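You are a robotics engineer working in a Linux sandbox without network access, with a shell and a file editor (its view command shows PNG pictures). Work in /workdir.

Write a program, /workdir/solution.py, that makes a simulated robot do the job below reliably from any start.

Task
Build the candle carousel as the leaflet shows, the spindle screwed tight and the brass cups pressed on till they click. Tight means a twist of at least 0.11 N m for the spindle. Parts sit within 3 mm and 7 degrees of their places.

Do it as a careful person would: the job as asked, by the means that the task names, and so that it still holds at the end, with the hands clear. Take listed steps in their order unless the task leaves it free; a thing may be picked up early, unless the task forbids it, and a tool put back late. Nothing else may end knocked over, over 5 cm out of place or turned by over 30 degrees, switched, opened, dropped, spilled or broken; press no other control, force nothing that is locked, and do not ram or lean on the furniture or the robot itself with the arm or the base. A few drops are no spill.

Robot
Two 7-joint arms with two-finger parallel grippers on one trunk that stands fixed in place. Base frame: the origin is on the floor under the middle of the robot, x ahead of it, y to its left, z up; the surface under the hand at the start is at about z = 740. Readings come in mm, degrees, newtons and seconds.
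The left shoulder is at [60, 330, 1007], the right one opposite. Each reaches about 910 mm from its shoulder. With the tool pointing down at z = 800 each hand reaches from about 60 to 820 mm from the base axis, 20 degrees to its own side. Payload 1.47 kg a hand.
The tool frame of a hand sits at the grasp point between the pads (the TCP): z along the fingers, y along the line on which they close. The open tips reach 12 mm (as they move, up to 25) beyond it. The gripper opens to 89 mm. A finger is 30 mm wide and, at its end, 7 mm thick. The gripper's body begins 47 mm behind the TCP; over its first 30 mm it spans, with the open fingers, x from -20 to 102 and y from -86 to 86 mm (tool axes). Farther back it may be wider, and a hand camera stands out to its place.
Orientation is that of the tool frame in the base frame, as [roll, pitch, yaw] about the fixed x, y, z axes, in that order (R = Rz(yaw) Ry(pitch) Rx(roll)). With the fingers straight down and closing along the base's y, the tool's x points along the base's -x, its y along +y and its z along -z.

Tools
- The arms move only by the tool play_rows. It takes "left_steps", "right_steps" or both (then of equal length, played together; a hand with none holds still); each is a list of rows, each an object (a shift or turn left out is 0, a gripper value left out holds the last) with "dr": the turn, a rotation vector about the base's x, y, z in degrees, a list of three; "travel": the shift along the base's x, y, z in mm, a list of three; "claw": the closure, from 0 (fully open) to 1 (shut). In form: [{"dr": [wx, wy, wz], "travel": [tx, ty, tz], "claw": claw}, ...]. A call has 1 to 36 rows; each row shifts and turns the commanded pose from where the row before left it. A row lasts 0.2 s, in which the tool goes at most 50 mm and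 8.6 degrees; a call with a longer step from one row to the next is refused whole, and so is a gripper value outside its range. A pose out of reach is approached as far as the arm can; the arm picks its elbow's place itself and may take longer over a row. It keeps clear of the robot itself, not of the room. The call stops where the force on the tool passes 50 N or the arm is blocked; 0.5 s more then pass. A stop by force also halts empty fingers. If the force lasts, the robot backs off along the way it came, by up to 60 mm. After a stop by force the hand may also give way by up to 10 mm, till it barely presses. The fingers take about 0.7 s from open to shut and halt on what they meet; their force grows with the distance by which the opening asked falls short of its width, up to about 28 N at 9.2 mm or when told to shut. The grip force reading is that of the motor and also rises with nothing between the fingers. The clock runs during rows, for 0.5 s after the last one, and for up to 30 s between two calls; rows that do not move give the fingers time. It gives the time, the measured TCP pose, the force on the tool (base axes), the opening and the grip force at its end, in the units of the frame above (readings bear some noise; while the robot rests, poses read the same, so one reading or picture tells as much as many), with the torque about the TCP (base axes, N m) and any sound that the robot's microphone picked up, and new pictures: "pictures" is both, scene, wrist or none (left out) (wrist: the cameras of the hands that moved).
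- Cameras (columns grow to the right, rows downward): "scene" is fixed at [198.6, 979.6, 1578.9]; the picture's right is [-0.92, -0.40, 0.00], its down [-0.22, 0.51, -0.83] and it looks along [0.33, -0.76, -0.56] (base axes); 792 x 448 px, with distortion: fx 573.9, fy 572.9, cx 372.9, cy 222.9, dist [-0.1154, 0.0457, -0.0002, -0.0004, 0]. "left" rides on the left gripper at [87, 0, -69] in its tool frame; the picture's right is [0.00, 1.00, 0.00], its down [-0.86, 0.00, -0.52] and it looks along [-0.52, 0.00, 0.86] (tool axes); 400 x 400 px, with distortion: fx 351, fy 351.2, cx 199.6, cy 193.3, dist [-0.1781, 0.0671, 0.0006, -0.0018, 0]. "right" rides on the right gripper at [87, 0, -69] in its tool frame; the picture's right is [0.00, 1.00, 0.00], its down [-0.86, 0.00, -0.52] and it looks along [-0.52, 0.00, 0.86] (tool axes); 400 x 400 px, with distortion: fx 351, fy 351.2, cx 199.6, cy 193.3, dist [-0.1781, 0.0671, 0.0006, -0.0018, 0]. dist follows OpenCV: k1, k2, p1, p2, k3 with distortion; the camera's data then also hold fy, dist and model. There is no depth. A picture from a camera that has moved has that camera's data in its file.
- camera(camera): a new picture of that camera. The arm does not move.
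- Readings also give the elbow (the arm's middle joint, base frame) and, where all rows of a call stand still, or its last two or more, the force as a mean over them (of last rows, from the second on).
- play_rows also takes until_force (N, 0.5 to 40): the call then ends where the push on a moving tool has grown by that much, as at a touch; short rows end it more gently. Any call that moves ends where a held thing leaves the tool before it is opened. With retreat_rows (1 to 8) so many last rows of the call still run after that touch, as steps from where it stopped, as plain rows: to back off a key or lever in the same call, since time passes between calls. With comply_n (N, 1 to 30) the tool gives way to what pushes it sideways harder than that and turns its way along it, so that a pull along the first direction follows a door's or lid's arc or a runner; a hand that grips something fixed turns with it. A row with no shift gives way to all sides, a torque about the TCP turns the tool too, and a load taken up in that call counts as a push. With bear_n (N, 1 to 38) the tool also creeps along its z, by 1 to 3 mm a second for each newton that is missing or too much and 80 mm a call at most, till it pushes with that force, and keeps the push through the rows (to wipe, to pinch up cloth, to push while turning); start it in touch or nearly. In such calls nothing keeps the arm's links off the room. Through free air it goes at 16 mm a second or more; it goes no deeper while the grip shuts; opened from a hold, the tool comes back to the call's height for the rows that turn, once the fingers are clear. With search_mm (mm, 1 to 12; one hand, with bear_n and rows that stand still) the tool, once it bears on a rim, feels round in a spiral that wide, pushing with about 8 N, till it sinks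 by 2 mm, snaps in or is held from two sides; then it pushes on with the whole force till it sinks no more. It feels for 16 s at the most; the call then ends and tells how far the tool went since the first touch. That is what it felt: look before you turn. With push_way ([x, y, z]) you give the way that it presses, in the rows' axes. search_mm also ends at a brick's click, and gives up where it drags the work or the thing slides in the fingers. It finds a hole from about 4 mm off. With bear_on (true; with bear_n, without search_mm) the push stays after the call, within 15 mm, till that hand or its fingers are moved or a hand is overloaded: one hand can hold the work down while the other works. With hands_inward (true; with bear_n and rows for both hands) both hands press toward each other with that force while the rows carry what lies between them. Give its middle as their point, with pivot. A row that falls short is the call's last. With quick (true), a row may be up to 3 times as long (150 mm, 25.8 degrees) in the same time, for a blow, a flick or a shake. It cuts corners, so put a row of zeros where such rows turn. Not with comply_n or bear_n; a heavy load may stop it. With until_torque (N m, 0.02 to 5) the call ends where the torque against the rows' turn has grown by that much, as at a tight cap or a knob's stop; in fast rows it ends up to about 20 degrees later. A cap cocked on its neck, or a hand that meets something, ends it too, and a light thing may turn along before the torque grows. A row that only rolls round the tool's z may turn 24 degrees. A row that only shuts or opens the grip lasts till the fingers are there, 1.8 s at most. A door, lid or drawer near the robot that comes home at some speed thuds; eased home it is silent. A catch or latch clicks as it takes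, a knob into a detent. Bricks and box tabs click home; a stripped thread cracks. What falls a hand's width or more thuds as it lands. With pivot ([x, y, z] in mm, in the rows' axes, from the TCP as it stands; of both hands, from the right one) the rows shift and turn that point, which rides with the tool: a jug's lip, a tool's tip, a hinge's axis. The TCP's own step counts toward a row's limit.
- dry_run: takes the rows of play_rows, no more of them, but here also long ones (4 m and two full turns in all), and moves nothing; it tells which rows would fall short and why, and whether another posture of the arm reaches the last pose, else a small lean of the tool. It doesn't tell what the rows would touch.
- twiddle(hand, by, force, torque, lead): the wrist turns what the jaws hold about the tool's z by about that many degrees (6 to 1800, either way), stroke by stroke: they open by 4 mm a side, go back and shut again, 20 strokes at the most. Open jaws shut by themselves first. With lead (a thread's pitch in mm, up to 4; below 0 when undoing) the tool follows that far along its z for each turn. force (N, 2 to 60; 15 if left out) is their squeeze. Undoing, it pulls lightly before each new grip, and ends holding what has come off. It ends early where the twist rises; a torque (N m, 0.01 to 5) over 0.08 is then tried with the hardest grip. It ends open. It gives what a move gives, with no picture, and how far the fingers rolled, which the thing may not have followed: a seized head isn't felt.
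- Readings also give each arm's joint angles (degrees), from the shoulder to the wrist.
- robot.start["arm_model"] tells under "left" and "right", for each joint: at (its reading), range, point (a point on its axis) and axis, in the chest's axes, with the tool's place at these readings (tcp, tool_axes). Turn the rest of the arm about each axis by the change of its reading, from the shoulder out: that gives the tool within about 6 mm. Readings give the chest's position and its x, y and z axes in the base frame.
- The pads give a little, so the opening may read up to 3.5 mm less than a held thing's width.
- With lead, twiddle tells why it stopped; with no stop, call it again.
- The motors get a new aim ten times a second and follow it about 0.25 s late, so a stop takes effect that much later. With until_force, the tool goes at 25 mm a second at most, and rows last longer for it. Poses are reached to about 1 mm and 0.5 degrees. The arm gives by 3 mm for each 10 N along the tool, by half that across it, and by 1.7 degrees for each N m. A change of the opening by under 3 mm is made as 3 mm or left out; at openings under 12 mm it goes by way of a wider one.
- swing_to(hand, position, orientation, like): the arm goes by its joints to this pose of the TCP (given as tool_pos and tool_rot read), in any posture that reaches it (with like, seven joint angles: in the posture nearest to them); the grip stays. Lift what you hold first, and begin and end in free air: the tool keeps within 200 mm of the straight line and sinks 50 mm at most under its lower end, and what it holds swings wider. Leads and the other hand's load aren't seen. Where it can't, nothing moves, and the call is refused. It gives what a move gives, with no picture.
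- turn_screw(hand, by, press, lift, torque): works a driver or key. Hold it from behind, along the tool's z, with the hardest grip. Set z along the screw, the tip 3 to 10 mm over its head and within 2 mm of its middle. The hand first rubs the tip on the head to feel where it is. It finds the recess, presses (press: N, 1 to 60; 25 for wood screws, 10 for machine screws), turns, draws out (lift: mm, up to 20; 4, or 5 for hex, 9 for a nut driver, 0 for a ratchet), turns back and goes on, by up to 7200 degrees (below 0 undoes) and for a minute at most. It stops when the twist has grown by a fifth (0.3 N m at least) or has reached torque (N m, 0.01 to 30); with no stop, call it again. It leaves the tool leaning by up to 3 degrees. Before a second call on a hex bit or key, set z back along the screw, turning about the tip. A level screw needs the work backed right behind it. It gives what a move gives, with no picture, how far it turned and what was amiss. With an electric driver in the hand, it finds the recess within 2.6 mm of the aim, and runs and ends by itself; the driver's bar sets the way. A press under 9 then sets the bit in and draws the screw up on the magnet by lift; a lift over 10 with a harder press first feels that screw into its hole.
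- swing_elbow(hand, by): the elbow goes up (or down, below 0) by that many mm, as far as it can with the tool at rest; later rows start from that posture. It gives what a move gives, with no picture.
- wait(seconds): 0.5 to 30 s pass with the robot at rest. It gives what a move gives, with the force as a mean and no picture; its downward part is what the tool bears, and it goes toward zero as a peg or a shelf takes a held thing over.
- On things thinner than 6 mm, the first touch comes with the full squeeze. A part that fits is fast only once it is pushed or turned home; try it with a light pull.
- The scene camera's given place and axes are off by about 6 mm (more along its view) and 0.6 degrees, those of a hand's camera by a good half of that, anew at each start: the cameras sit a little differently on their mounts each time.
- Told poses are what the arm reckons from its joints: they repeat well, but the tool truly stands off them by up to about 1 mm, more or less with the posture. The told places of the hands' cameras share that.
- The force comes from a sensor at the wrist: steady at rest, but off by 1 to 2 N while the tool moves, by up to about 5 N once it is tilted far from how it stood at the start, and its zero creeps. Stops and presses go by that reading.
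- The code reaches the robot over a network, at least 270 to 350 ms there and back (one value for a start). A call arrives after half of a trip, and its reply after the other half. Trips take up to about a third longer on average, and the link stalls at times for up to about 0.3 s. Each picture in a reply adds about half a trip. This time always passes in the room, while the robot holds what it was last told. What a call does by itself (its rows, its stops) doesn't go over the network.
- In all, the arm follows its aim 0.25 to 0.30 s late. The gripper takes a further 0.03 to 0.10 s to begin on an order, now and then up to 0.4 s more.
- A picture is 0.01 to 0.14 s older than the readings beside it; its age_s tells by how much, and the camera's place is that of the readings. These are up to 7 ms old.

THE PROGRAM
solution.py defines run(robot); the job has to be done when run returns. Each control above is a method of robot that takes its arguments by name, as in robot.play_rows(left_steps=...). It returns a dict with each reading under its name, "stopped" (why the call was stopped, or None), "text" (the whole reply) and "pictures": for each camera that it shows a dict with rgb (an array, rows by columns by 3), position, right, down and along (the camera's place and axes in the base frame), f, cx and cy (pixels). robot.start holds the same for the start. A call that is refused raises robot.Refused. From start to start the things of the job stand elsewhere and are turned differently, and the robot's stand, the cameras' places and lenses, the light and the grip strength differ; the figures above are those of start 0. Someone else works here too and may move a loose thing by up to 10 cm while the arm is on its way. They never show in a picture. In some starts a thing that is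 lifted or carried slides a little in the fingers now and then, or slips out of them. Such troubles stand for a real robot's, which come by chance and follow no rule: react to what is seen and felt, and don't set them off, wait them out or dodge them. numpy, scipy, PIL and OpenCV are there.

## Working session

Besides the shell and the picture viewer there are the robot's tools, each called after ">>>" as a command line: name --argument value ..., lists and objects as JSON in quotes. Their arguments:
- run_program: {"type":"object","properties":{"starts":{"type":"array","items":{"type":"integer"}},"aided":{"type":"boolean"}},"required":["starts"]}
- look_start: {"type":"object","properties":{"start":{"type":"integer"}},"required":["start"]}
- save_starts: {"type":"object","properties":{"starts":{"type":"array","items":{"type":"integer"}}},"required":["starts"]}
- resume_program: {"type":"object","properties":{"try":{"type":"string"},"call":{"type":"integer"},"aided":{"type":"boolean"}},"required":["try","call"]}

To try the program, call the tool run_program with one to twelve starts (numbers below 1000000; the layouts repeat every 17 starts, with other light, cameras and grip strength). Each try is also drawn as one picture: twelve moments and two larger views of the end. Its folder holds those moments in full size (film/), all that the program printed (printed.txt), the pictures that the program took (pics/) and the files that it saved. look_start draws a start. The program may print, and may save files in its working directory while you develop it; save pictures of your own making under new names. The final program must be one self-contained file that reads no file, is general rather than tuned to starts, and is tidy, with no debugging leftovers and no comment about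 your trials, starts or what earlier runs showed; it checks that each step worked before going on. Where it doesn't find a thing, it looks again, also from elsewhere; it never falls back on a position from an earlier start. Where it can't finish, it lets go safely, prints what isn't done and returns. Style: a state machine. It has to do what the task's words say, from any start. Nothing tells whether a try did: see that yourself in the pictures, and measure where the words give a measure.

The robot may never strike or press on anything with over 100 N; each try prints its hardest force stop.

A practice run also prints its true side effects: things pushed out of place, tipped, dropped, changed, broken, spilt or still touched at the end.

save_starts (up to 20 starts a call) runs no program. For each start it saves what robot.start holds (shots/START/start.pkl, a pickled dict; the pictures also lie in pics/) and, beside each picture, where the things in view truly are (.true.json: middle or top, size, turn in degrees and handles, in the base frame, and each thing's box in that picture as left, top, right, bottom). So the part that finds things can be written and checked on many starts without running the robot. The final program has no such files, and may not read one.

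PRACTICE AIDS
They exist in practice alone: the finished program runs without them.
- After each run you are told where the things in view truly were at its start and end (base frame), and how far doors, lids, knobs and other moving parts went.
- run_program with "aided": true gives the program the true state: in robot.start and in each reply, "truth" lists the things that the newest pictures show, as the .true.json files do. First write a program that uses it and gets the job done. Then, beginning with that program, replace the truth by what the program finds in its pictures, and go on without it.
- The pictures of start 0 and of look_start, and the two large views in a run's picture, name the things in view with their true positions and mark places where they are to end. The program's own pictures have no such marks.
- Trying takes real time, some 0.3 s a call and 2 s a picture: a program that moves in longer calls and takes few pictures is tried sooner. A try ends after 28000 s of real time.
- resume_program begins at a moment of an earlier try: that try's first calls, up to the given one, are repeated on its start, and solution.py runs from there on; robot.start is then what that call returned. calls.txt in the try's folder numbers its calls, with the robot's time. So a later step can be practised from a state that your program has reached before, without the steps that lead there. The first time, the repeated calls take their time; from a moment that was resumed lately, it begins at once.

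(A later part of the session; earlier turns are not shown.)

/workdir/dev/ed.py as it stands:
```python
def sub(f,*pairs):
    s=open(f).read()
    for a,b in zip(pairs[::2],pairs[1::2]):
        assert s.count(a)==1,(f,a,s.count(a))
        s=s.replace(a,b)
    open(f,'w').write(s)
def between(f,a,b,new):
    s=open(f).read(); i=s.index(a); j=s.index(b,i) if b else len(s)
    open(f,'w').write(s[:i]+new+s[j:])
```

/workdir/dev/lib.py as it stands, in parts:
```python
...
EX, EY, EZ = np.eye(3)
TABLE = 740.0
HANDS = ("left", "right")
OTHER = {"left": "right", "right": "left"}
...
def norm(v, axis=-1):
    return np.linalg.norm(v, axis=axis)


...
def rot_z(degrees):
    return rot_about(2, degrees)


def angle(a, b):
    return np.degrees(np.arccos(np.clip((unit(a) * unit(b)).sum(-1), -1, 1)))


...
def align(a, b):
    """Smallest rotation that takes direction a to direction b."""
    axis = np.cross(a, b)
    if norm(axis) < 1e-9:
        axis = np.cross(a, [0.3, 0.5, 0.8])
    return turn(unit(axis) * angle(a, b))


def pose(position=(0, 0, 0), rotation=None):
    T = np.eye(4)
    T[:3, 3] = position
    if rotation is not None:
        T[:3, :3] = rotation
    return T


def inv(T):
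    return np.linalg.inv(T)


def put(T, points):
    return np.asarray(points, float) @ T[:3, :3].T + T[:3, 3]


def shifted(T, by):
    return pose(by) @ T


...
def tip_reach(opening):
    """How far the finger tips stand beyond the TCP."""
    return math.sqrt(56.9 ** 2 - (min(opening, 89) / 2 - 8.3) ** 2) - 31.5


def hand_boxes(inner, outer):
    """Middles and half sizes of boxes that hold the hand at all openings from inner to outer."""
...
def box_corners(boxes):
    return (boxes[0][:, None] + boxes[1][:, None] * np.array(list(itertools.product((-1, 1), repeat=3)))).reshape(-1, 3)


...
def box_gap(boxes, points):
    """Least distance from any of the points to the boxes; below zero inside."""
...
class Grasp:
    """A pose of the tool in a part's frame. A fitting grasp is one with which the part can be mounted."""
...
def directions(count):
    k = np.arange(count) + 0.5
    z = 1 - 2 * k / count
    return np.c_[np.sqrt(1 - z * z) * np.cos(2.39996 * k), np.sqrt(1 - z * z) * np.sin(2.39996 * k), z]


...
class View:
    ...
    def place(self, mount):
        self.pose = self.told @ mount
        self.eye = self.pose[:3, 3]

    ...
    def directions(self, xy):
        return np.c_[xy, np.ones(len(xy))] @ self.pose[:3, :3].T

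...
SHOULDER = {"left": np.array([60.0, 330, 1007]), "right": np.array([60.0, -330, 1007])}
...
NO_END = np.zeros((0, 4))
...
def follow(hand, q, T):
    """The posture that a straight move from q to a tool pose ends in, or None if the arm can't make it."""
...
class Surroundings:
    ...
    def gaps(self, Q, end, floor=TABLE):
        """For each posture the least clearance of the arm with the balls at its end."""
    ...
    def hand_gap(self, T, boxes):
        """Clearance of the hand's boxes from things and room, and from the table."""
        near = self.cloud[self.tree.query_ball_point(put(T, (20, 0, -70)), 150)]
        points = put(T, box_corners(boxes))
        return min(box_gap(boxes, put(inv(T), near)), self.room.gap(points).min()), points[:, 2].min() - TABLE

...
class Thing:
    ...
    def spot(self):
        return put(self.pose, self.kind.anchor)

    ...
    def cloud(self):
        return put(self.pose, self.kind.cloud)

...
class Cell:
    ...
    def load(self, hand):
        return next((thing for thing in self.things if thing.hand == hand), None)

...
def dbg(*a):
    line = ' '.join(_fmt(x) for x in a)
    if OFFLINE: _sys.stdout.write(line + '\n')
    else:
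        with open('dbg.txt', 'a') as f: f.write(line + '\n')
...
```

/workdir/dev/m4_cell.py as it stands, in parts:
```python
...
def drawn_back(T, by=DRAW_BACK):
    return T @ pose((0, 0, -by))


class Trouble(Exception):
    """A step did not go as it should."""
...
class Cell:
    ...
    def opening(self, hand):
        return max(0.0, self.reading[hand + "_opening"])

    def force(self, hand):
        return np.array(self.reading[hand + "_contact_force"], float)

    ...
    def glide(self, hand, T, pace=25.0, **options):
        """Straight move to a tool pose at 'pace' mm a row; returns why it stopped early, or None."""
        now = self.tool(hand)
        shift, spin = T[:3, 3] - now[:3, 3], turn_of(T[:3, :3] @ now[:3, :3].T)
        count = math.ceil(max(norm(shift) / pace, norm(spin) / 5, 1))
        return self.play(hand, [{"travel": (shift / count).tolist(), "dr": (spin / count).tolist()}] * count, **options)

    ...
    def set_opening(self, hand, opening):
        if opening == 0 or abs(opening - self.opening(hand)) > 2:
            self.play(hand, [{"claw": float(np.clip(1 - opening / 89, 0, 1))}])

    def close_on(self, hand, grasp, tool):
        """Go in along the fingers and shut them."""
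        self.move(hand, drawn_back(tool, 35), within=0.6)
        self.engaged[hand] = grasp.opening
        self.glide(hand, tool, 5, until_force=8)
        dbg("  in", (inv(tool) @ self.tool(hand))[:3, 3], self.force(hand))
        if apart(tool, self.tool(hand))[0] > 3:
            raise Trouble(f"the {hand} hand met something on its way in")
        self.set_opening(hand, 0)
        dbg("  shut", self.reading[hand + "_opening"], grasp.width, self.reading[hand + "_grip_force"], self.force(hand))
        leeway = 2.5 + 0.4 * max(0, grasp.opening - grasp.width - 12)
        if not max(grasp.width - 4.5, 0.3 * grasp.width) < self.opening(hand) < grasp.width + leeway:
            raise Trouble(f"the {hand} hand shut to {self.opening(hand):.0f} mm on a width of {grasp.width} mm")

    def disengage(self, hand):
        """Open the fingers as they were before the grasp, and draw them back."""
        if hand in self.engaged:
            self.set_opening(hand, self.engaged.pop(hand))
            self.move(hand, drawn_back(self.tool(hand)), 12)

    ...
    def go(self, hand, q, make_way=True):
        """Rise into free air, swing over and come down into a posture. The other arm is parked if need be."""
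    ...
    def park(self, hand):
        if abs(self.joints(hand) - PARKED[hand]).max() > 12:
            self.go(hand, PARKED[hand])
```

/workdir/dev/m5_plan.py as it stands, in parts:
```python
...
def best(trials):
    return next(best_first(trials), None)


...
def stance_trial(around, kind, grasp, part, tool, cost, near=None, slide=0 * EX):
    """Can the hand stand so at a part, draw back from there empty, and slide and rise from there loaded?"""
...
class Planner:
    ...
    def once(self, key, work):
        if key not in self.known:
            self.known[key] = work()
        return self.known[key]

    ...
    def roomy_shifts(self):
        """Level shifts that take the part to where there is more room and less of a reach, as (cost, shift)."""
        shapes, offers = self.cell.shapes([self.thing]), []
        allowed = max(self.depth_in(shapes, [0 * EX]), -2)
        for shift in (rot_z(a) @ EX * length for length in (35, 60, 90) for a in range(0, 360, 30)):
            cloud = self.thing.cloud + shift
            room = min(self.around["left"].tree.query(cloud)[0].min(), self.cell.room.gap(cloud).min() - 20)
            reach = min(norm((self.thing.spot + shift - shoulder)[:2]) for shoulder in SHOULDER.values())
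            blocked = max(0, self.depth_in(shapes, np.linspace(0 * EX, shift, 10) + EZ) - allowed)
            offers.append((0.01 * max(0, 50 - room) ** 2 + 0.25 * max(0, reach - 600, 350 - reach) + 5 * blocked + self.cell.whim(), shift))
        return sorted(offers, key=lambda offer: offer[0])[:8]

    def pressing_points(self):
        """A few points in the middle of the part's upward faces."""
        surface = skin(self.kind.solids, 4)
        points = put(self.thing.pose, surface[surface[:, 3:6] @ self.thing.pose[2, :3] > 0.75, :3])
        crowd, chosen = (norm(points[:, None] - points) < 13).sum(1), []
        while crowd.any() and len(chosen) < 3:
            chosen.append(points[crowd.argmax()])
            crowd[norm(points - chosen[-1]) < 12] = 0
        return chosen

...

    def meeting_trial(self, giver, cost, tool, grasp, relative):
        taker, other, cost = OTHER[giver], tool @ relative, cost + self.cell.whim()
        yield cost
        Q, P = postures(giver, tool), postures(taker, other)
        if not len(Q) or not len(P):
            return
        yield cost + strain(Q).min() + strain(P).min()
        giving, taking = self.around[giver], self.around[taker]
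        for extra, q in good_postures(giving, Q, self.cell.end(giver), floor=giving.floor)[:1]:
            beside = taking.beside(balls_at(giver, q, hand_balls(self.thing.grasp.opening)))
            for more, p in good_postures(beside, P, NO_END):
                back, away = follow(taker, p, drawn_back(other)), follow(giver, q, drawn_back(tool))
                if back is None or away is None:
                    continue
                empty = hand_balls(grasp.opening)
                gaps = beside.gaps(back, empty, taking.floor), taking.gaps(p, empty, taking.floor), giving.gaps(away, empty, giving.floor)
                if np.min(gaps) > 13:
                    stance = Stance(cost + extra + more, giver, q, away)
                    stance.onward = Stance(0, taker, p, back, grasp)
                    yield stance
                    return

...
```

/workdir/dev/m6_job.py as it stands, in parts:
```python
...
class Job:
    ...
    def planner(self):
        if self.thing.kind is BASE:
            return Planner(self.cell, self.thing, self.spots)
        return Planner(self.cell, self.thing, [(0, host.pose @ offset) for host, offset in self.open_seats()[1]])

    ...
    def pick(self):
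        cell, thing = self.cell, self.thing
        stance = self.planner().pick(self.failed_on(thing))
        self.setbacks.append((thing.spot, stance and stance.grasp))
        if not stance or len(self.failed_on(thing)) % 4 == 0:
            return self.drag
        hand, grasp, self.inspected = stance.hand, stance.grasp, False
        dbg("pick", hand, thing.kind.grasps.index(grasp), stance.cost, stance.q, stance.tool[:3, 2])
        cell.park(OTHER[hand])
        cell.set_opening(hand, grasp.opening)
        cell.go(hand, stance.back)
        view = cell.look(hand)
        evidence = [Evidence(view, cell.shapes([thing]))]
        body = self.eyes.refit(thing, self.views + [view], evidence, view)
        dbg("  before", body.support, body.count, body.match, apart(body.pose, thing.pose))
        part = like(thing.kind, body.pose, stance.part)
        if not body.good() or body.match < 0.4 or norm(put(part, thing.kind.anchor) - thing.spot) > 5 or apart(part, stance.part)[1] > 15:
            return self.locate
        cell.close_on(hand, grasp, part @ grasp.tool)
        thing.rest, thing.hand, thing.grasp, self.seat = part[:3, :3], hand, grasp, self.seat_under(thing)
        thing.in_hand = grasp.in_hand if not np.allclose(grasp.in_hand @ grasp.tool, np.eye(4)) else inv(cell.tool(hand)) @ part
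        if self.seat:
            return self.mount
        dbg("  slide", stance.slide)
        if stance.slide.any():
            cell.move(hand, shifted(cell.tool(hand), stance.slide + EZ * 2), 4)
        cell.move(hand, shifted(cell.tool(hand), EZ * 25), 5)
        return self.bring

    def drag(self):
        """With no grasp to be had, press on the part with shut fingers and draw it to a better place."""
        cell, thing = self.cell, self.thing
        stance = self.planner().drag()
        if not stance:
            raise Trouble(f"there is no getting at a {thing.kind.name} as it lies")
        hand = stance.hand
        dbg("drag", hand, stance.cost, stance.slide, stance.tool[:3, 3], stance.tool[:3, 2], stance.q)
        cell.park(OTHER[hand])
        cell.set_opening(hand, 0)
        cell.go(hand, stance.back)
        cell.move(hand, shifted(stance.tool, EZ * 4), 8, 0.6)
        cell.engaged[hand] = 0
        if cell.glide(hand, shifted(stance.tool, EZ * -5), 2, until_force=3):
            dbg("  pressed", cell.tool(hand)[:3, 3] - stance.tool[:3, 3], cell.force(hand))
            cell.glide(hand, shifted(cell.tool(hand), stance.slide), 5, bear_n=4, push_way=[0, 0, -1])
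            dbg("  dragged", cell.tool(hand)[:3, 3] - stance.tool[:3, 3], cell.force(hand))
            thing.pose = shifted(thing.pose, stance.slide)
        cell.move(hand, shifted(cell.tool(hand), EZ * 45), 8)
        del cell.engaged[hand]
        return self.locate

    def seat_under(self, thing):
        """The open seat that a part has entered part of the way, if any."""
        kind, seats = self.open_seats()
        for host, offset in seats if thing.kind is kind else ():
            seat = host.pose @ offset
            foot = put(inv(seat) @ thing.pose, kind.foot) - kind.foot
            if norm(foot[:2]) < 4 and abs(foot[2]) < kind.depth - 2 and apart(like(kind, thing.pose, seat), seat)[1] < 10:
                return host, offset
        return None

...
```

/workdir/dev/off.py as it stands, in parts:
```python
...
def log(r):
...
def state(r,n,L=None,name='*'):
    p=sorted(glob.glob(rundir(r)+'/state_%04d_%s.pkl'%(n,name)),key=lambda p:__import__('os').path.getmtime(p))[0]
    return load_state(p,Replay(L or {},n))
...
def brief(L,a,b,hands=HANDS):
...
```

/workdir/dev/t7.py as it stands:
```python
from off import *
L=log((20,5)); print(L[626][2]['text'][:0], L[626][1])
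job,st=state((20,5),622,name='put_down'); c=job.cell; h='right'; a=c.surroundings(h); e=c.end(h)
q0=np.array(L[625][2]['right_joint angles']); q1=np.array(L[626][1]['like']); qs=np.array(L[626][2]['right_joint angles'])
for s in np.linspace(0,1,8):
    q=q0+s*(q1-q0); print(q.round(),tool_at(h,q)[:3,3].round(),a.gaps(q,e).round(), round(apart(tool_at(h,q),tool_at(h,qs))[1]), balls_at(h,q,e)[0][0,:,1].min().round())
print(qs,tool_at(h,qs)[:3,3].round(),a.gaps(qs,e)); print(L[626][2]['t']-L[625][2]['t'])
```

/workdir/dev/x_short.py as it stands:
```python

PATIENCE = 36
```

```bash
cd /workdir/dev; sed -n 150,270p m2b_fit.py; cat m2_view.py
```

```text
def polish(kind, evidence, T):
    """Random search round a pose for the best match of areas."""
    rng = np.random.default_rng(1)
    rotation, anchor = T[:3, :3], put(T, kind.anchor)
    for scale in (1.0, 0.7, 0.5, 0.35, 0.2):
        noise = rng.normal(0, scale, (160, 6)) * np.repeat([4.0, min(12, 500 / kind.reach)], 3) * (np.arange(160) > 0)[:, None]
        rotations, anchors = turn(noise[:, 3:]) @ rotation, anchor + noise[:, :3]
        positions = anchors - rotations @ kind.anchor
        score = weigh(evidence, kind.skin, rotations, positions)[0]
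        floating = (rotations[:, 2] @ kind.hull.T).min(1) + positions[:, 2] - TABLE
        score -= abs(score.max()) * np.where(floating < 0, -0.03, 0.004) * floating
        best = np.argsort(-score)[:5]
        rotation, anchor = turn(noise[best, 3:].mean(0)) @ rotation, anchors[best].mean(0)
    return pose(anchor - rotation @ kind.anchor, rotation)


def settle(kind, body, views, screens, datum=None):
    """Fit once more as standing square on the table, if the part nearly does."""
    if kind.stands and angle(body.pose[:3, 2], EZ) < 250 / kind.reach + 4 and abs(body.pose[2, 3] - TABLE) < 7:
        level = turned(body.pose, align(body.pose[:3, 2], EZ), put(body.pose, kind.anchor))
        level[2, 3] = TABLE
        square = Body(kind.solids, level, LEVEL)
        fit([square], views, screens, (6, 4, 2), datum)
        if square.support > body.support - 0.15:
            return square
    return body


def best_of(kind, evidence, screens, rotations, positions, tries):
    """Polish and fit the most promising of many resting poses; returns the body that fits best, or None."""
    score = weigh(evidence, kind.skin, rotations, positions)[0] * np.where(kind.stands & (rotations[:, 2, 2] > 0.999), 1.25, 1)
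    views, best, merit = [e.view for e in evidence], None, 0
    for _ in range(tries):
        if not len(score) or score.max() < 60:
            break
        k = score.argmax()
        anchors = positions + rotations @ kind.anchor
        alike = angle(rotations[:, :, 2], rotations[k, :, 2]) < 25
        if not kind.round:
            alike &= angle(rotations[:, :, 0], rotations[k, :, 0]) < 25
        score[alike & (norm(anchors - anchors[k]) < max(15, 0.3 * kind.reach))] = -1
        body = Body(kind.solids, polish(kind, evidence, pose(positions[k], rotations[k])), feet=kind.hull)
        fit([body], views, screens, (8, 5, 3, 2))
        body = settle(kind, body, views, screens)
        confirmed = body.rate(kind, evidence) * (1.25 if kind.stands and body.pose[2, 2] > 0.999 else 1)
        if body.good(0.45) and body.match > 0.35 and confirmed * body.support > merit:
            best, merit = body, confirmed * body.support
        if best is body and body.good(0.85, 40) and body.match > 0.75:
            break
    return best


def any_attitude(kind):
    if kind.round:
        return np.array([align(EZ, d) for d in directions(200)])
    return np.array([align(EX, d) @ turn(EX * a) for d in directions(100) for a in range(0, 360, 22)])


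def search(kind, evidence, screens, near, radius, thorough=False):
    """Look for a part that rests within 'radius' of a place. Thorough: also leaning or raised in any way."""
    spacing = max(5.0, 0.12 * min(kind.reach, 60))
    found = []
    for item in evidence:
        spots = item.seeds(kind.key, TABLE + 15, spacing)
        spots = spots[norm(spots[:, :2] - near[:2]) < radius + 30]
        if not len(spots):
            continue
        sets = [(spots, kind.rests, (0, 5) if kind.name in ("candle", "vane") else (0,))]
        if thorough:
            crowd = np.array([len(n) for n in cKDTree(spots).query_ball_point(spots, 0.45 * kind.reach)], float)
            cores = []
            while crowd.max() > 1 and len(cores) < 3:
                close = norm(spots - spots[crowd.argmax()]) < 0.45 * kind.reach
                cores.append(spots[close].mean(0))
                crowd[norm(spots - cores[-1]) < 0.7 * kind.reach] = 0
            sets.append((np.reshape(cores, (-1, 3)), any_attitude(kind), (0, 10, 22)))
        for seeds, rotations, lifts in sets:
            seeds = seeds[np.random.default_rng(2).permutation(len(seeds))[:16000 // len(rotations)]]
            heights = TABLE - (rotations[:, 2] @ (kind.hull - kind.anchor).T).min(1)
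            for lift in lifts:
                rays = seeds - item.view.eye
                anchors = item.view.eye + rays[:, None] * ((heights + lift - item.view.eye[2]) / rays[:, 2:])[..., None]
                poses = np.tile(rotations, (len(seeds), 1, 1)), (anchors - rotations @ kind.anchor).reshape(-1, 3)
                score = weigh([item], kind.skin[::2], *poses)[0] - 1e6 * (norm(anchors[..., :2] - near[:2]).ravel() > radius)
                keep = np.argsort(-score)[:400]
                found.append([p[keep[score[keep] > 0]] for p in poses])
    if not found:
        return None
    rotations, positions = (np.concatenate(p) for p in zip(*found))
    return best_of(kind, evidence, screens, rotations, positions, 8 if thorough else 4)


def colour_cue(material):
    return lambda view, pixels: view.sample(np.ascontiguousarray(view.maps[..., material]), pixels)


def slot_cue(view, pixels):
    light = view.sample(np.ascontiguousarray(view.image[..., 0]), pixels)
    return ramp(light / np.percentile(light, 70), 0.75, 0.5)


def spun_to_marks(views, screens, T, marks, span, cue):
    """The pose, turned about its z axis by up to 'span' degrees, at which its marks show best; or None."""
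    turns = np.arange(-span - 6, span + 6.1, 0.5)
    spots = put(T, np.einsum("nij,kj->nki", rot_z(turns), marks))
    total, count = np.zeros((2, len(turns)))
    for view in views:
        shown = view.shows(spots + view.drift, screens)
        if shown.any():
            cues = np.zeros(shown.shape)
            cues[shown] = cue(view, view.pixels(spots[shown] + view.drift))
            total, count = total + cues.sum(1), count + shown.sum(1)
    mean = total / (count + 3)
    top = (mean - 0.0008 * abs(turns) - (abs(turns) > span)).argmax()
    if mean[top] < np.percentile(mean, 20) + 0.2:
        return None
    peak = np.maximum(mean - 0.6 * mean[top], 0) * (abs(turns - turns[top]) < 25)
    return T @ pose(rotation=rot_z(turns @ peak / peak.sum()))
# ---------------------------------------------------------------- pictures


def ramp(x, zero, one):
    return np.clip((x - zero) / (one - zero), 0, 1)


class View:
    """One picture: where its camera stood, and how much each pixel looks like each material."""

    def __init__(self, picture, name, screens, doubt, mount=None, white=None):
        self.name, self.screens, self.doubt, self.drift = name, screens, doubt, np.zeros(3)
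        axes = np.array([picture[k] for k in ("right", "down", "along")], float).T
        self.told = pose(picture["position"], Rotation.from_matrix(axes).as_matrix())
        self.place(np.eye(4) if mount is None else mount)
        self.f = np.array([picture["f"], picture.get("fy", picture["f"])], float)
        self.centre = np.array([picture["cx"], picture["cy"]], float)
        self.dist = np.array(picture.get("dist", [0] * 5), float)
        image = cv2.GaussianBlur(np.asarray(picture["rgb"], np.float32), (0, 0), 0.7)
        self.size = np.array(image.shape[1::-1])
        self.white = self.table_colour(image) if white is None else white
        image = image / self.white.astype(np.float32)
        self.image = image / np.float32(np.percentile(image[..., 1], 60))
        self.maps = self.materials()

    def place(self, mount):
        self.pose = self.told @ mount
        self.eye = self.pose[:3, 3]

    def table_colour(self, image):
        grid = np.mgrid[4:self.size[0]:6, 4:self.size[1]:6].reshape(2, -1).T
        pixels = image[grid[:, 1], grid[:, 0]]
        spots = self.on_level(grid, TABLE)
        plain = (np.ptp(pixels, axis=1) < 0.3 * pixels.max(1)) & (pixels[:, 1] > 0.6 * np.median(pixels[:, 1]))
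        table = plain & (abs(spots[:, 0] - 520) < 260) & (abs(spots[:, 1]) < 470)
        pixels = pixels[table if table.sum() > 100 else plain]
        return np.median(pixels / pixels[:, 1:2], axis=0)

    def materials(self):
        r, g, b = np.moveaxis(self.image, -1, 0)
        rich = (r - b) / (r + 0.04)
        hue = np.degrees(np.arctan2(g - b, r - g))
        tinted = ramp(rich, 0.14, 0.28) * ramp(r - b, 0.04, 0.09)
        maps = np.empty(r.shape + (6,), np.float32)
        maps[..., RED] = tinted * ramp(hue, 19, 11) * ramp(hue, -40, -25)
        maps[..., WALNUT] = tinted * ramp(hue, 12, 19) * ramp(hue, 43, 37) * ramp(rich, 0.72, 0.62)
        maps[..., WOOD] = tinted * ramp(hue, 35, 42) * ramp(hue, 80, 68) * ramp(rich, 0.68, 0.58)
        maps[..., GOLD] = ramp(rich, 0.54, 0.66) * ramp(hue, 28, 40) * ramp(r - b, 0.06, 0.14)
        maps[..., GOLD] = np.maximum(maps[..., GOLD], tinted * ramp(hue, 66, 74) * ramp(hue, 125, 110) * ramp(g, 1.0, 1.3))
        maps[..., BLACK] = (1 - tinted) * ramp(g, 0.62, 0.45)
        maps[..., GREY] = (1 - tinted) * ramp(g, 0.3, 0.5)
        return maps

    def flat(self, points):
        """Points on the ideal picture plane, and their depths."""
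        local = (points - self.eye) @ self.pose[:3, :3]
        return local[..., :2] / np.maximum(local[..., 2:], 1.0), local[..., 2]

    def distort(self, xy):
        k1, k2, p1, p2 = self.dist[:4]
        x, y = np.moveaxis(np.clip(xy, -2, 2), -1, 0)
        rr = x * x + y * y
        gain = 1 + rr * (k1 + k2 * rr)
        bent = np.stack([x * gain + 2 * p1 * x * y + p2 * (rr + 2 * x * x),
                         y * gain + 2 * p2 * x * y + p1 * (rr + 2 * y * y)], -1)
        return bent * self.f + self.centre

    def pixels(self, points):
        xy, depth = self.flat(np.asarray(points, float))
        return np.where(depth[..., None] > 10, self.distort(xy), -99.0)

    def within(self, pixels, margin=2):
        return ((pixels >= margin) & (pixels <= self.size - 1 - margin)).all(-1)

    def directions(self, xy):
        return np.c_[xy, np.ones(len(xy))] @ self.pose[:3, :3].T

    def rays(self, pixels):
        ideal = cv2.undistortPoints(((np.reshape(pixels, (-1, 2)) - self.centre) / self.f)[:, None], np.eye(3), self.dist)
        return self.directions(ideal[:, 0])

    def on_level(self, pixels, z):
        rays = self.rays(pixels)
        return self.eye + rays * ((z - self.eye[2]) / np.minimum(rays[:, 2], -1e-3))[:, None]

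    @staticmethod
    def sample(image, pixels):
        flat = pixels.reshape(-1, 2).astype(np.float32)
        rows = np.zeros((-(-len(flat) // 512) * 512, 2), np.float32)
        rows[:len(flat)] = flat
        out = cv2.remap(image, rows.reshape(-1, 512, 2), None, cv2.INTER_LINEAR, borderMode=cv2.BORDER_REPLICATE)
        return out.reshape(len(rows), -1)[:len(flat)].reshape(pixels.shape[:-1] + image.shape[2:])

    def shows(self, points, screens):
        """Which of the points lie in the picture with nothing in front of them."""
        flat = points.reshape(-1, 3)
        clear = cast(self.eye, self.screens + screens, flat - self.eye)[0] > 1
        return (clear & self.within(self.pixels(flat))).reshape(points.shape[:-1])

    def outline(self, solids, T, screens, spacing=4.0):
        """Visible points where a model's material ends: model points, picture normals, materials, origins."""
        found = []
        for index, solid in enumerate(solids):
            xy, depth = self.flat(put(T, solid.corners))
            if not solid.crisp or depth.min() < 12:
                continue
            a = cv2.convexHull(xy.astype(np.float32) * 1000, returnPoints=False)[:, 0]
            b = np.roll(a, -1)
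            side = xy[b] - xy[a]
            ends = np.cumsum(norm(side) * self.f[0])
            marks = np.arange(0.5, max(8, min(150, int(ends[-1] / spacing))))
            marks *= ends[-1] / len(marks)
            k = np.searchsorted(ends, marks)
            share = 1 - (ends[k] - marks) / (norm(side[k]) * self.f[0])
            normal = unit(side[k][:, ::-1] * [1, -1])
            normal *= np.sign((normal * (xy[a[k]] - xy.mean(0))).sum(1))[:, None]
            points = solid.corners[a[k]] + share[:, None] * (solid.corners[b[k]] - solid.corners[a[k]])
            found.append(np.c_[points, normal, np.full(len(k), solid.material), np.full(len(k), index), a[k], b[k], share])
        if not found:
            return np.zeros((0, 10))
        found = np.concatenate(found)
        found = found[self.within(self.pixels(put(T, found[:, :3])), 4)]
        xy = self.flat(put(T, found[:, :3]))[0]
        step = found[:, 3:5] / self.f[0]
        shapes = [(solids, T)] + list(screens)
        inner = cast(self.eye, shapes, self.directions(xy - 0.3 * step))
        outer = cast(self.eye, shapes, self.directions(xy + 2.0 * step))
        depth = self.flat(put(T, found[:, :3]))[1]
        clear = (outer[0] > depth - 1) | (outer[2] < len(solids))
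        return found[(inner[2] == found[:, 6]) & (outer[1] != found[:, 5]) & clear]

    def edges(self, outline, T, reach):
        """For each outline point, the offset (pixels) to the matching edge in the picture, or nan."""
        steps = np.arange(-reach - 3, reach + 3.1, 0.5)
        xy = self.flat(put(T, outline[:, :3]))[0]
        pixels = self.distort(xy[:, None] + outline[:, None, 3:5] * steps[None, :, None] / self.f[0])
        colour = self.sample(self.image, pixels) @ np.array([[1, 0, 0.12], [-1, 1, 0.12], [0, -1, 0.12]])
        member = np.zeros(pixels.shape[:2])
        for material in np.unique(outline[:, 5]).astype(int):
            rows = outline[:, 5] == material
            member[rows] = self.sample(np.ascontiguousarray(self.maps[..., material]), pixels[rows])
        slope = norm(np.roll(colour, 1, 1) - np.roll(colour, -1, 1))
        inside = np.maximum(np.roll(member, 2, 1), np.roll(member, 4, 1))
        fall = np.clip(inside - np.minimum(np.roll(member, -3, 1), np.roll(member, -5, 1)), 0, 1)
        peak = (slope >= np.roll(slope, 1, 1)) & (slope > np.roll(slope, -1, 1)) & (abs(steps) <= reach)
        merit = np.sqrt(slope) * fall * peak * (fall > 0.3) * self.within(pixels) * np.exp(-0.5 * (steps / reach) ** 2)
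        rows, k = np.arange(len(outline)), np.clip(merit.argmax(1), 1, len(steps) - 2)
        before, at, after = (slope[rows, k + d] for d in (-1, 0, 1))
        offset = steps[k] + 0.25 * (after - before) / np.maximum(2 * at - before - after, 1e-9)
        return np.where(merit[rows, k] > 0.04, offset, np.nan)

    def slopes(self, points, normals):
        """How fast points move along their picture normals (pixels per mm), as base-frame vectors."""
        xy, depth = self.flat(points)
        return np.c_[normals, -(normals * xy).sum(1)] @ self.pose[:3, :3].T * (self.f[0] / depth)[:, None]
```

```bash
cd /workdir/dev; cat > t9.py <<'E'
from off import *
from why import why
import collections,sys
for r,n in [((19,6),780),((19,6),775),((19,5),816),((19,11),759),((19,11),764),((20,7),675),((20,12),820),((18,3),957)]:
    try: job,st=state(r,n,name='pick')
    except Exception as e: print(r,n,e); continue
    t=job.thing; T=t.pose
    print(r,n,'spot',t.spot.round(),'x',T[:3,0].round(2),'y',T[:3,1].round(2),'z',T[:3,2].round(2),'low',(t.cloud[:,2].min()-TABLE).round(1),'room',job.cell.room.pose[:2,3].round(), 'reach',norm((t.spot-SHOULDER['right'])[:2]).round())
E
python3 t9.py; python3 sm.py 20:6 -a | tail -12 | cut -c1-600; ls /workdir/runs/020_start6 | grep -v state | head -20; ls /workdir/shots | head -30
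```

```text
(19, 6) 780 spot [ 921. -262.  754.] x [0.52 0.84 0.17] y [ 0.07  0.15 -0.99] z [-0.85  0.53  0.02] low 0.7 room [610. 145.] reach 863.0
(19, 6) 775 spot [ 730. -299.  769.] x [ 0.69 -0.72  0.07] y [ 0.53  0.44 -0.73] z [0.49 0.54 0.68] low 0.1 room [610. 145.] reach 670.0
(19, 5) 816 spot [746. -31. 753.] x [ 0.94 -0.29  0.17] y [ 0.16 -0.06 -0.98] z [ 0.29  0.96 -0.01] low -0.3 room [609. 246.] reach 749.0
(19, 11) 759 spot [ 736. -229.  767.] x [ 0.92 -0.4   0.  ] y [ 0.31  0.69 -0.65] z [0.26 0.6  0.76] low -0.3 room [610. 195.] reach 683.0
(19, 11) 764 spot [ 693. -377.  753.] x [0.52 0.84 0.16] y [ 0.08  0.14 -0.99] z [-0.85  0.53  0.01] low -0.2 room [610. 195.] reach 635.0
(20, 7) 675 spot [821. -90. 753.] x [-0.02 -0.98  0.18] y [-0.02 -0.18 -0.98] z [ 1.   -0.02 -0.02] low -0.9 room [660. 196.] reach 798.0
(20, 12) 820 spot [ 806. -314.  762.] x [ 0.88  0.23 -0.41] y [-0.39  0.84 -0.38] z [0.25 0.5  0.83] low 9.5 room [660. 195.] reach 746.0
(18, 3) 957 spot [778. -72. 754.] x [-0.04 -0.98  0.17] y [-0.   -0.17 -0.99] z [ 1.   -0.04  0.01] low 0.1 room [611. 243.] reach 763.0
 vane:L852 P858 drag858 
 vane:L870 
 vane:L877 P882 drag882 
 vane:L891 
 vane:L898 P903 drag903 
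 vane:L915 
 vane:L922 P928 drag928 
 vane:L937 
 vane:L944 P949 drag949 
 vane:L958 
 vane:L965 P970 drag970 
 vane:L982
calls.txt
dbg.txt
film
film.png
log0.pkl
log1.pkl
log2.pkl
log3.pkl
log4.pkl
pics
printed.txt
solution.py
0
1
10
11
12
13
14
15
16
2
3
4
5
6
7
8
9
```

View /workdir/runs/020_start6/film.png

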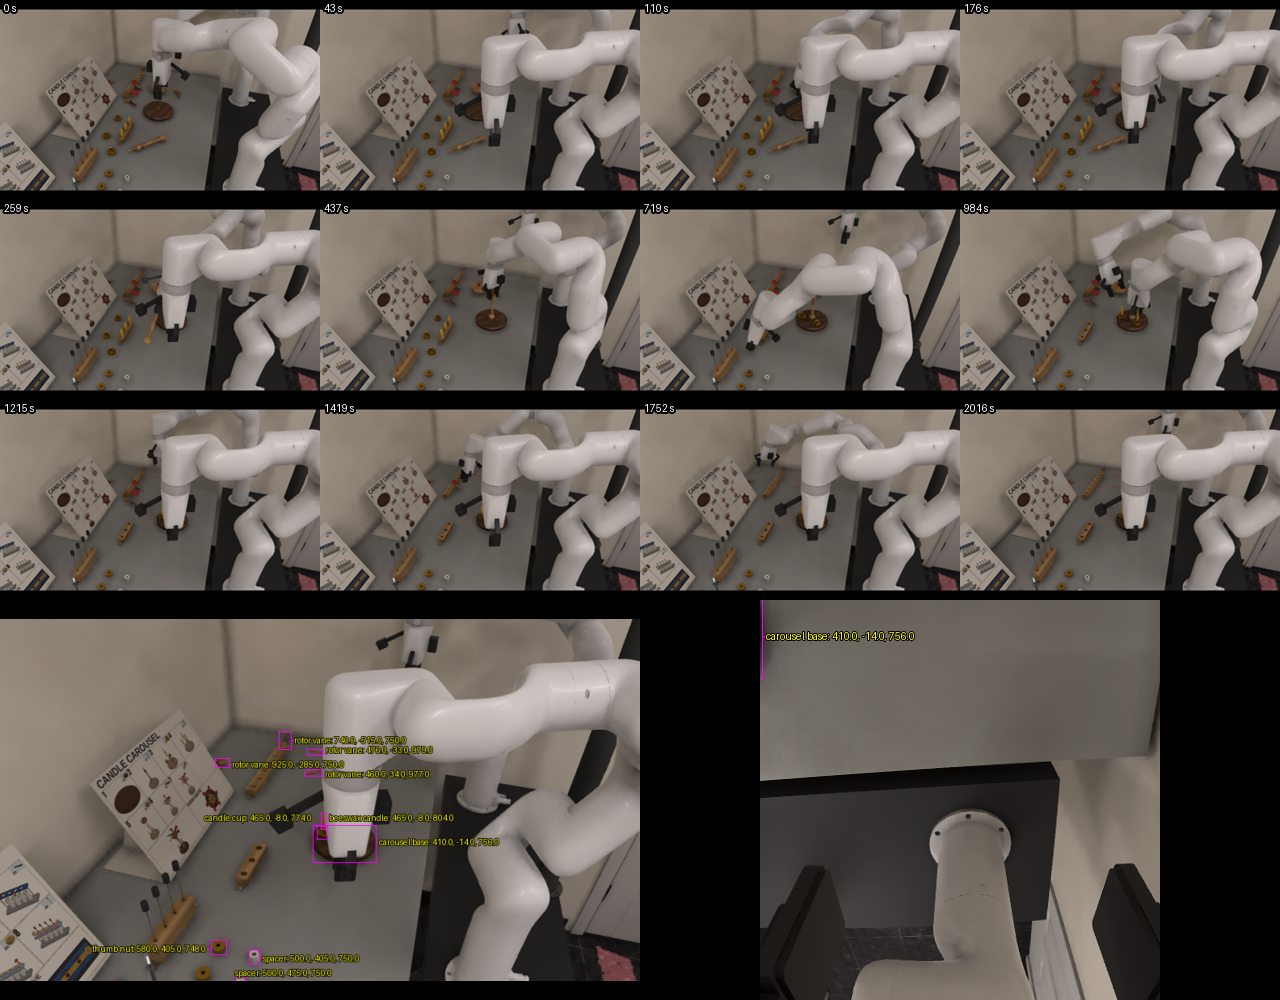

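```bash
cd /workdir; for s in 0 1 2 3 4 5 6 7 8 9 10 11 12 13 14 15 16; do python3 - <<E
import json,glob
f=glob.glob('shots/$s/pics/*scene.true.json')[0]
d=json.load(open(f)); d=d if isinstance(d,list) else d.get('things',d)
print($s,[(t['name'][:8],[round(x) for x in t['centre']]) for t in d if 'vane' in t['name'] and 'rack' not in t['name']])
E
done 2>&1 | cut -c1-260
```

```text
0 [('rotor va', [412, 49, 750]), ('rotor va', [418, -67, 750]), ('rotor va', [591, -140, 750]), ('rotor va', [576, -381, 750]), ('rotor va', [783, -262, 763]), ('rotor va', [698, -320, 767])]
1 [('rotor va', [410, -44, 750]), ('rotor va', [887, -256, 750]), ('rotor va', [695, -367, 750]), ('rotor va', [524, -387, 750]), ('rotor va', [679, -194, 749]), ('rotor va', [475, -169, 750])]
2 [('rotor va', [748, -170, 767]), ('rotor va', [508, -138, 750]), ('rotor va', [731, -293, 750]), ('rotor va', [885, -340, 750]), ('rotor va', [597, -443, 750]), ('rotor va', [738, -426, 750])]
3 [('rotor va', [767, -52, 750]), ('rotor va', [696, 247, 750]), ('rotor va', [632, -139, 750]), ('rotor va', [680, -271, 750]), ('rotor va', [591, -302, 750]), ('rotor va', [858, -365, 750])]
4 [('rotor va', [497, -108, 750]), ('rotor va', [702, -42, 750]), ('rotor va', [548, -209, 750]), ('rotor va', [586, -356, 750]), ('rotor va', [679, -288, 750]), ('rotor va', [816, -217, 750])]
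5 [('rotor va', [725, -37, 750]), ('rotor va', [810, -304, 750]), ('rotor va', [568, -4, 750]), ('rotor va', [698, -220, 767]), ('rotor va', [698, -270, 767]), ('rotor va', [608, -374, 750])]
6 [('rotor va', [698, -170, 767]), ('rotor va', [686, -99, 750]), ('rotor va', [710, -292, 759]), ('rotor va', [443, -286, 750]), ('rotor va', [921, -285, 750]), ('rotor va', [740, -515, 750])]
7 [('rotor va', [810, -74, 750]), ('rotor va', [748, -170, 767]), ('rotor va', [830, -343, 750]), ('rotor va', [690, -453, 750]), ('rotor va', [730, -346, 750]), ('rotor va', [648, -249, 750])]
8 [('rotor va', [698, -170, 767]), ('rotor va', [408, -108, 750]), ('rotor va', [542, -425, 750]), ('rotor va', [807, -403, 750]), ('rotor va', [698, -370, 767]), ('rotor va', [633, -478, 750])]
9 [('rotor va', [701, 198, 750]), ('rotor va', [782, -228, 765]), ('rotor va', [620, -199, 750]), ('rotor va', [604, -331, 750]), ('rotor va', [851, -325, 750]), ('rotor va', [573, -428, 750])]
10 [('rotor va', [748, -170, 767]), ('rotor va', [748, -220, 767]), ('rotor va', [656, -543, 750]), ('rotor va', [712, -295, 750]), ('rotor va', [594, -402, 750]), ('rotor va', [718, -447, 750])]
11 [('rotor va', [454, -205, 750]), ('rotor va', [698, -170, 767]), ('rotor va', [715, -230, 758]), ('rotor va', [694, -400, 750]), ('rotor va', [698, -320, 767]), ('rotor va', [592, -226, 750])]
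12 [('rotor va', [671, -82, 750]), ('rotor va', [748, -170, 767]), ('rotor va', [748, -220, 767]), ('rotor va', [787, -324, 760]), ('rotor va', [652, -269, 750]), ('rotor va', [592, -396, 750])]
13 [('rotor va', [593, -195, 750]), ('rotor va', [677, -290, 750]), ('rotor va', [735, 13, 750]), ('rotor va', [848, -307, 750]), ('rotor va', [676, -421, 750]), ('rotor va', [452, -351, 750])]
14 [('rotor va', [611, -248, 750]), ('rotor va', [484, -327, 750]), ('rotor va', [799, -368, 750]), ('rotor va', [737, -526, 750]), ('rotor va', [697, -290, 750]), ('rotor va', [698, -420, 767])]
15 [('rotor va', [690, -140, 749]), ('rotor va', [564, -166, 750]), ('rotor va', [847, -223, 750]), ('rotor va', [463, -189, 750]), ('rotor va', [684, -270, 750])]
16 [('rotor va', [748, -70, 767]), ('rotor va', [775, 217, 750]), ('rotor va', [737, -183, 764]), ('rotor va', [843, -305, 750]), ('rotor va', [748, -270, 767]), ('rotor va', [748, -320, 767])]
```

```bash
cd /workdir/dev; cat ed.py; python3 - <<'E'
from ed import *
between('m5_plan.py','    def pressing_points(self):','    def meeting_trial(self','''    def rough_pinch(self, spot, axes):
        """A grasp of whatever of the part lies round a spot, square or not, with the tool's axes as given; or None."""
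        cloud, tool = self.thing.cloud, pose(spot + axes[:, 2] * (10 - tip_reach(0)), axes)
        for _ in range(3):
            local = put(inv(tool), cloud)
            nipped = local[(abs(local[:, 0]) < 17) & (local[:, 2] < tip_reach(0) + 2) & (abs(local[:, 1]) < 36), 1]
            if not len(nipped):
                return None
            width, tool = np.ptp(nipped), tool @ pose(EY * (nipped.min() + nipped.max()) / 2)
            boxes = hand_boxes(0, width + 10)
            tool = drawn_back(tool, min(0, put(tool, box_corners(boxes))[:, 2].min() - TABLE - 1.6) / axes[2, 2])
        local = put(inv(tool), cloud)
        bite = ((abs(local[:, 0]) < 13) & (local[:, 2] < tip_reach(width) - 2) & (abs(local[:, 1]) < width / 2 + 1)).sum()
        way_in = np.concatenate([local + EZ * d for d in (0, 10, 20, 35)])
        if bite < 4 or box_gap(hand_boxes(width + 9, width + 10), way_in) < 1.5:
            return None
        grasp = Grasp(inv(self.thing.pose) @ tool, width, 0.4 * width + 120 / bite, False, 10)
        grasp.boxes = boxes
        return grasp

    def tug_trial(self, hand, spot, axes):
        around, part, cost = self.around[hand], self.thing.pose, 0.2 * angle(axes[:, 2], -EZ)
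        yield cost
        grasp = self.once(("rough", spot.tobytes(), axes.tobytes()), lambda: self.rough_pinch(spot, axes))
        if not grasp:
            return
        for step in stance_trial(around, self.kind, grasp, part, part @ grasp.tool, cost + grasp.cost):
            if not isinstance(step, Stance):
                yield step
                continue
            for extra, shift in self.once("shifts", self.roomy_shifts):
                yield step.cost + extra
                q = step.q
                for T in (shifted(step.tool, share * shift + EZ * 3) for share in (0.25, 0.5, 0.75, 1)):
                    q = follow(hand, q, T)
                    if q is None or around.gaps(q, NO_END)[0] < 10 or around.hand_gap(T, grasp.boxes)[0] < 2:
                        break
                else:
                    if around.hand_gap(drawn_back(T), grasp.boxes)[0] > 2:
                        step.cost, step.slide = step.cost + extra, shift
                        yield step
                        return

    def tug(self):
        """The best stance for pinching the part anyhow and pulling it over the table by 'slide'."""
        cloud = self.thing.cloud
        spots = [cloud[cloud[:, 2].argmax()]]
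        while len(spots) < 7:
            spots.append(cloud[(norm(cloud[:, None] - spots).min(1) + cloud[:, 2]).argmax()])
        attitudes = [align(EZ, -up) @ rot_z(roll) for up in directions(160)[:56] for roll in range(0, 360, 20)]
        hands = [hand for hand in HANDS if norm(self.thing.spot - SHOULDER[hand]) < 1000]
        return best(self.tug_trial(hand, spot, axes) for spot in spots for axes in attitudes for hand in hands)

''')
sub('m5_plan.py','''        return sorted(offers, key=lambda offer: offer[0])[:8]''','''        offers.sort(key=lambda offer: offer[0])
        return [(cost - offers[0][0], shift) for cost, shift in offers[:10]]''')
between('m6_job.py','    def drag(self):','    def seat_under(','''    def tug(self):
        """With no proper grasp to be had, pinch the part anyhow and pull it to a better place."""
        cell, thing = self.cell, self.thing
        stance = self.planner().tug()
        if not stance:
            raise Trouble(f"there is no getting at a {thing.kind.name} as it lies")
        hand = stance.hand
        dbg("tug", hand, stance.cost, stance.grasp.width, stance.slide, stance.tool[:3, 3], stance.tool[:3, 2], stance.q)
        cell.park(OTHER[hand])
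        cell.set_opening(hand, stance.grasp.opening)
        cell.go(hand, stance.back)
        cell.reach_in(hand, stance.grasp, stance.tool)
        dbg("  pinched", cell.opening(hand), cell.force(hand))
        cell.glide(hand, shifted(cell.tool(hand), EZ * 3))
        cell.glide(hand, shifted(cell.tool(hand), stance.slide), 5, until_force=8)
        dbg("  tugged", cell.tool(hand)[:3, 3] - stance.tool[:3, 3], cell.opening(hand), cell.force(hand))
        if cell.opening(hand) > 0.6:
            thing.pose = shifted(thing.pose, (cell.tool(hand) - stance.tool)[:3, 3] * [1, 1, 0])
        else:
            cell.unrest += 1
        cell.disengage(hand)
        return self.choose

''')
sub('m6_job.py','return self.drag','return self.tug')
sub('m4_cell.py','''    def close_on(self, hand, grasp, tool):
        """Go in along the fingers and shut them."""''','''    def reach_in(self, hand, grasp, tool):
        """Go in along the fingers and shut them."""''','''        self.set_opening(hand, 0)
        dbg("  shut"''','''        self.set_opening(hand, 0)

    def close_on(self, hand, grasp, tool):
        """Take a grasp, and check the width between the pads."""
        self.reach_in(hand, grasp, tool)
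        dbg("  shut"''')
E
./build.sh - x_short.py; cat > t9.py <<'E'
from off import *
for r,n in [((19,6),780),((19,6),775),((19,5),816),((19,11),759),((19,11),764),((20,7),675),((20,12),820),((18,3),957)]:
    job,st=state(r,n,name='pick'); t=job.thing; t0=time.time()
    s=job.planner().tug()
    print(r,n,t.spot.round(),'%.1fs'%(time.time()-t0),s and (s.hand,round(s.cost),round(s.grasp.width,1),round(s.grasp.cost,1),s.slide.round(),s.tool[:3,2].round(2),put(s.grasp.tool,EZ*22).round(),s.q.round()))
E
python3 t9.py
```

```text
def sub(f,*pairs):
    s=open(f).read()
    for a,b in zip(pairs[::2],pairs[1::2]):
        assert s.count(a)==1,(f,a,s.count(a))
        s=s.replace(a,b)
    open(f,'w').write(s)
def between(f,a,b,new):
    s=open(f).read(); i=s.index(a); j=s.index(b,i) if b else len(s)
    open(f,'w').write(s[:i]+new+s[j:])
2463 lines
(19, 6) 780 [ 921. -262.  754.] 12.6s ('right', 42, np.float64(16.3), np.float64(16.5), array([-45., -78.,   0.]), array([ 0.58,  0.39, -0.72]), array([ 55., -10.,  13.]), array([-7., 81., 21., 37., 17., 30., 90.]))
(19, 6) 775 [ 730. -299.  769.] 20.5s ('right', 18, np.float64(14.3), np.float64(9.3), array([-90.,   0.,   0.]), array([-0.04, -0.1 , -0.99]), array([ 0., -0., 13.]), array([11., 45., -3., 80., -4., 57., 54.]))
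(19, 5) 816 [746. -31. 753.] 14.0s ('right', 32, np.float64(26.3), np.float64(23.9), array([-90.,   0.,   0.]), array([-0.04, -0.1 , -0.99]), array([  3.,  -5., -23.]), array([ 27.,  62.,  -1.,  54.,  -3.,  69., -10.]))
(19, 11) 759 [ 736. -229.  767.] 19.4s ('right', 14, np.float64(10.8), np.float64(7.9), array([-90.,   0.,   0.]), array([-0.04, -0.1 , -0.99]), array([ 0.,  0., 14.]), array([13., 46.,  1., 79., -7., 59., 40.]))
(19, 11) 764 [ 693. -377.  753.] 12.7s ('right', 18, np.float64(17.9), np.float64(10.2), array([-52.,  30.,   0.]), array([ 0.15, -0.25, -0.96]), array([33., -4., 15.]), array([ -3.,  37.,  -1., 102., -25.,  34., -26.]))
(20, 7) 675 [821. -90. 753.] 14.3s ('right', 24, np.float64(11.8), np.float64(11.4), array([-45.,  78.,   0.]), array([ 0.39, -0.04, -0.92]), array([40., -6.,  6.]), array([ 23.,  70.,  -4.,  46., -11.,  44., 102.]))
(20, 12) 820 [ 806. -314.  762.] 18.7s ('right', 14, np.float64(5.7), np.float64(4.6), array([ -0., -35.,   0.]), array([ 0.15, -0.25, -0.96]), array([16., -0., 15.]), array([  4.,  51.,   1.,  71., -20.,  52.,  -6.]))
(18, 3) 957 [778. -72. 754.] 20.3s ('right', 54, np.float64(48.9), np.float64(26.2), array([-45.,  78.,   0.]), array([ 0.17,  0.09, -0.98]), array([29., -4., -2.]), array([ 22.,  69.,   1.,  44.,  -0.,  56., -50.]))
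```

```bash
cd /workdir/dev; python3 t7.py; python3 - <<'E'
from off import *
L=log((20,5)); brief(L,621,630); print(L[626][2]['text'][:1500])
E
```

```text
 {'hand': 'right', 'position': [504.07607579346677, -175.9503453267687, 884.6478397851394], 'orientation': [-141.4333945637261, -25.66794392321373, 127.86700060166078], 'like': [-7.885827030765512, 51.91838614584466, 40.718464880884284, 67.91676952913052, -15.699707793778266, 113.26435412392226, -104.47282962294543]}
[-27.  17.  52.  97. -13.  64.  -3.] [ 597. -139. 1016.] [37.] 47 -424.0
[-24.  22.  51.  93. -13.  71. -18.] [ 588. -143.  996.] [33.] 33 -427.0
[-21.  27.  49.  89. -14.  78. -32.] [ 578. -147.  976.] [32.] 21 -428.0
[-19.  32.  47.  85. -14.  85. -47.] [ 566. -152.  956.] [33.] 17 -427.0
[-16.  37.  46.  81. -15.  92. -61.] [ 552. -157.  936.] [37.] 26 -424.0
[-13.  42.  44.  76. -15.  99. -76.] [ 537. -163.  917.] [42.] 39 -418.0
[-11.  47.  42.  72. -15. 106. -90.] [ 521. -169.  900.] [49.] 53 -411.0
[  -8.   52.   41.   68.  -16.  113. -104.] [ 504. -176.  885.] [58.] 68 -402.0
[-29.3  23.1  48.   98.4   4.4  68.7 -59.5] [ 568. -150.  961.] [11.65252491]
3.1000000000001364
621 play_ r 1x{'claw': 1.0} | t1300 [684, -25, 766] F [-0.3, 0.2, -0.5] o 44.0 [16, 54, 27, 94, -117, 63, 136] 
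622 play_ r 5x{'travel': [0.0, 0.0, 5.0], 'dr': [0.0, 0.0, 0.0]} | t1302 [684, -25, 791] F [-0.2, 0.1, -0.8] o 44.0 [16, 51, 28, 96, -115, 63, 134] 
623 play_ r 3x{'travel': [9.3, -2.7, 17.7], 'dr': [-0.0, -0.0, 0.0]} | t1305 [712, -33, 845] F [0.3, 0.1, -0.5] o 44.0 [13, 47, 28, 94, -112, 59, 127] 
624 swing r like [14, 40, 34, 86, -72, 77, 60] | t1307 [644, -54, 900] F [0.3, 0.0, -0.5] o 44.0 [16, 40, 33, 86, -71, 76, 60] 
625 swing r like [-28, 17, 53, 98, -14, 64, -3] | t1310 [597, -140, 1016] F [0.1, 0.3, -0.2] o 44.0 [-27, 17, 52, 97, -13, 64, -3] 
626 swing r like [-8, 52, 41, 68, -16, 113, -104] | t1313 [568, -150, 961] F [0.2, 0.2, -0.5] o 44.0 [-29, 23, 48, 98, 4, 69, -60] stopped (right hand): the arm was blocked; the com
627 play_ r 1x{'claw': 1.0} | t1314 [568, -150, 961] F [0.2, 0.4, -0.4] o 44.0 [-29, 23, 48, 98, 4, 69, -59] 
628 play_ r 1x{'travel': [0.1, 0.0, 15.3], 'dr': [-0.0, -0.0, -0.1]} | t1315 [569, -150, 976] F [0.2, 0.6, -0.6] o 44.0 [-29, 22, 48, 97, 5, 71, -59] 
629 swing r like [-6, -44, 3, 131, 2, 92, 0] | t1318 [312, -335, 1104] F [0.3, 0.4, -0.3] o 44.0 [-6, -44, 3, 131, 2, 92, 0] 
630 swing l like [-17, -11, -5, 131, 44, 76, -26] | t1321 [458, 321, 996] F [-1.2, 0.2, -2.6] o 88.8 [-15, -11, -6, 131, 44, 76, -26] 
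t: 1312.7
left_tool_pos: [326.9, 426.4, 1076.7]
left_tool_rot: [180.0, -0.1, 20.2]
left_contact_force: [0.4, -0.7, 0.2]
left_ft_torque: [0.09, 0.07, 0.01]
left_opening: 88.8
left_grip_force: 0.0
left_joint angles: [-19.3, -38.1, -0.4, 132.1, -0.2, 85.9, 0.5]
left_elbow: [-71.9, 284.0, 1270.2]
right_tool_pos: [568.3, -149.9, 960.9]
right_tool_rot: [-166.0, -16.2, 72.5]
right_contact_force: [0.2, 0.2, -0.5]
right_ft_torque: [-0.01, 0.03, 0.0]
right_opening: 44.0
right_grip_force: 28.0
right_joint angles: [-29.3, 23.1, 48.0, 98.4, 4.4, 68.7, -59.5]
right_elbow: [208.1, -368.1, 1263.1]
the right forearm leant on something, up to 26 N
chest position: [-0.1, 0.0, 1007.1]
chest axes: [[1.0, 0.0, 0.0], [0.0, 1.0, 0.0001], [0.0, -0.0001, 1.0]]
stops so far: 1
stopped (right hand): the arm was blocked; the commanded pose is now the measured one
```

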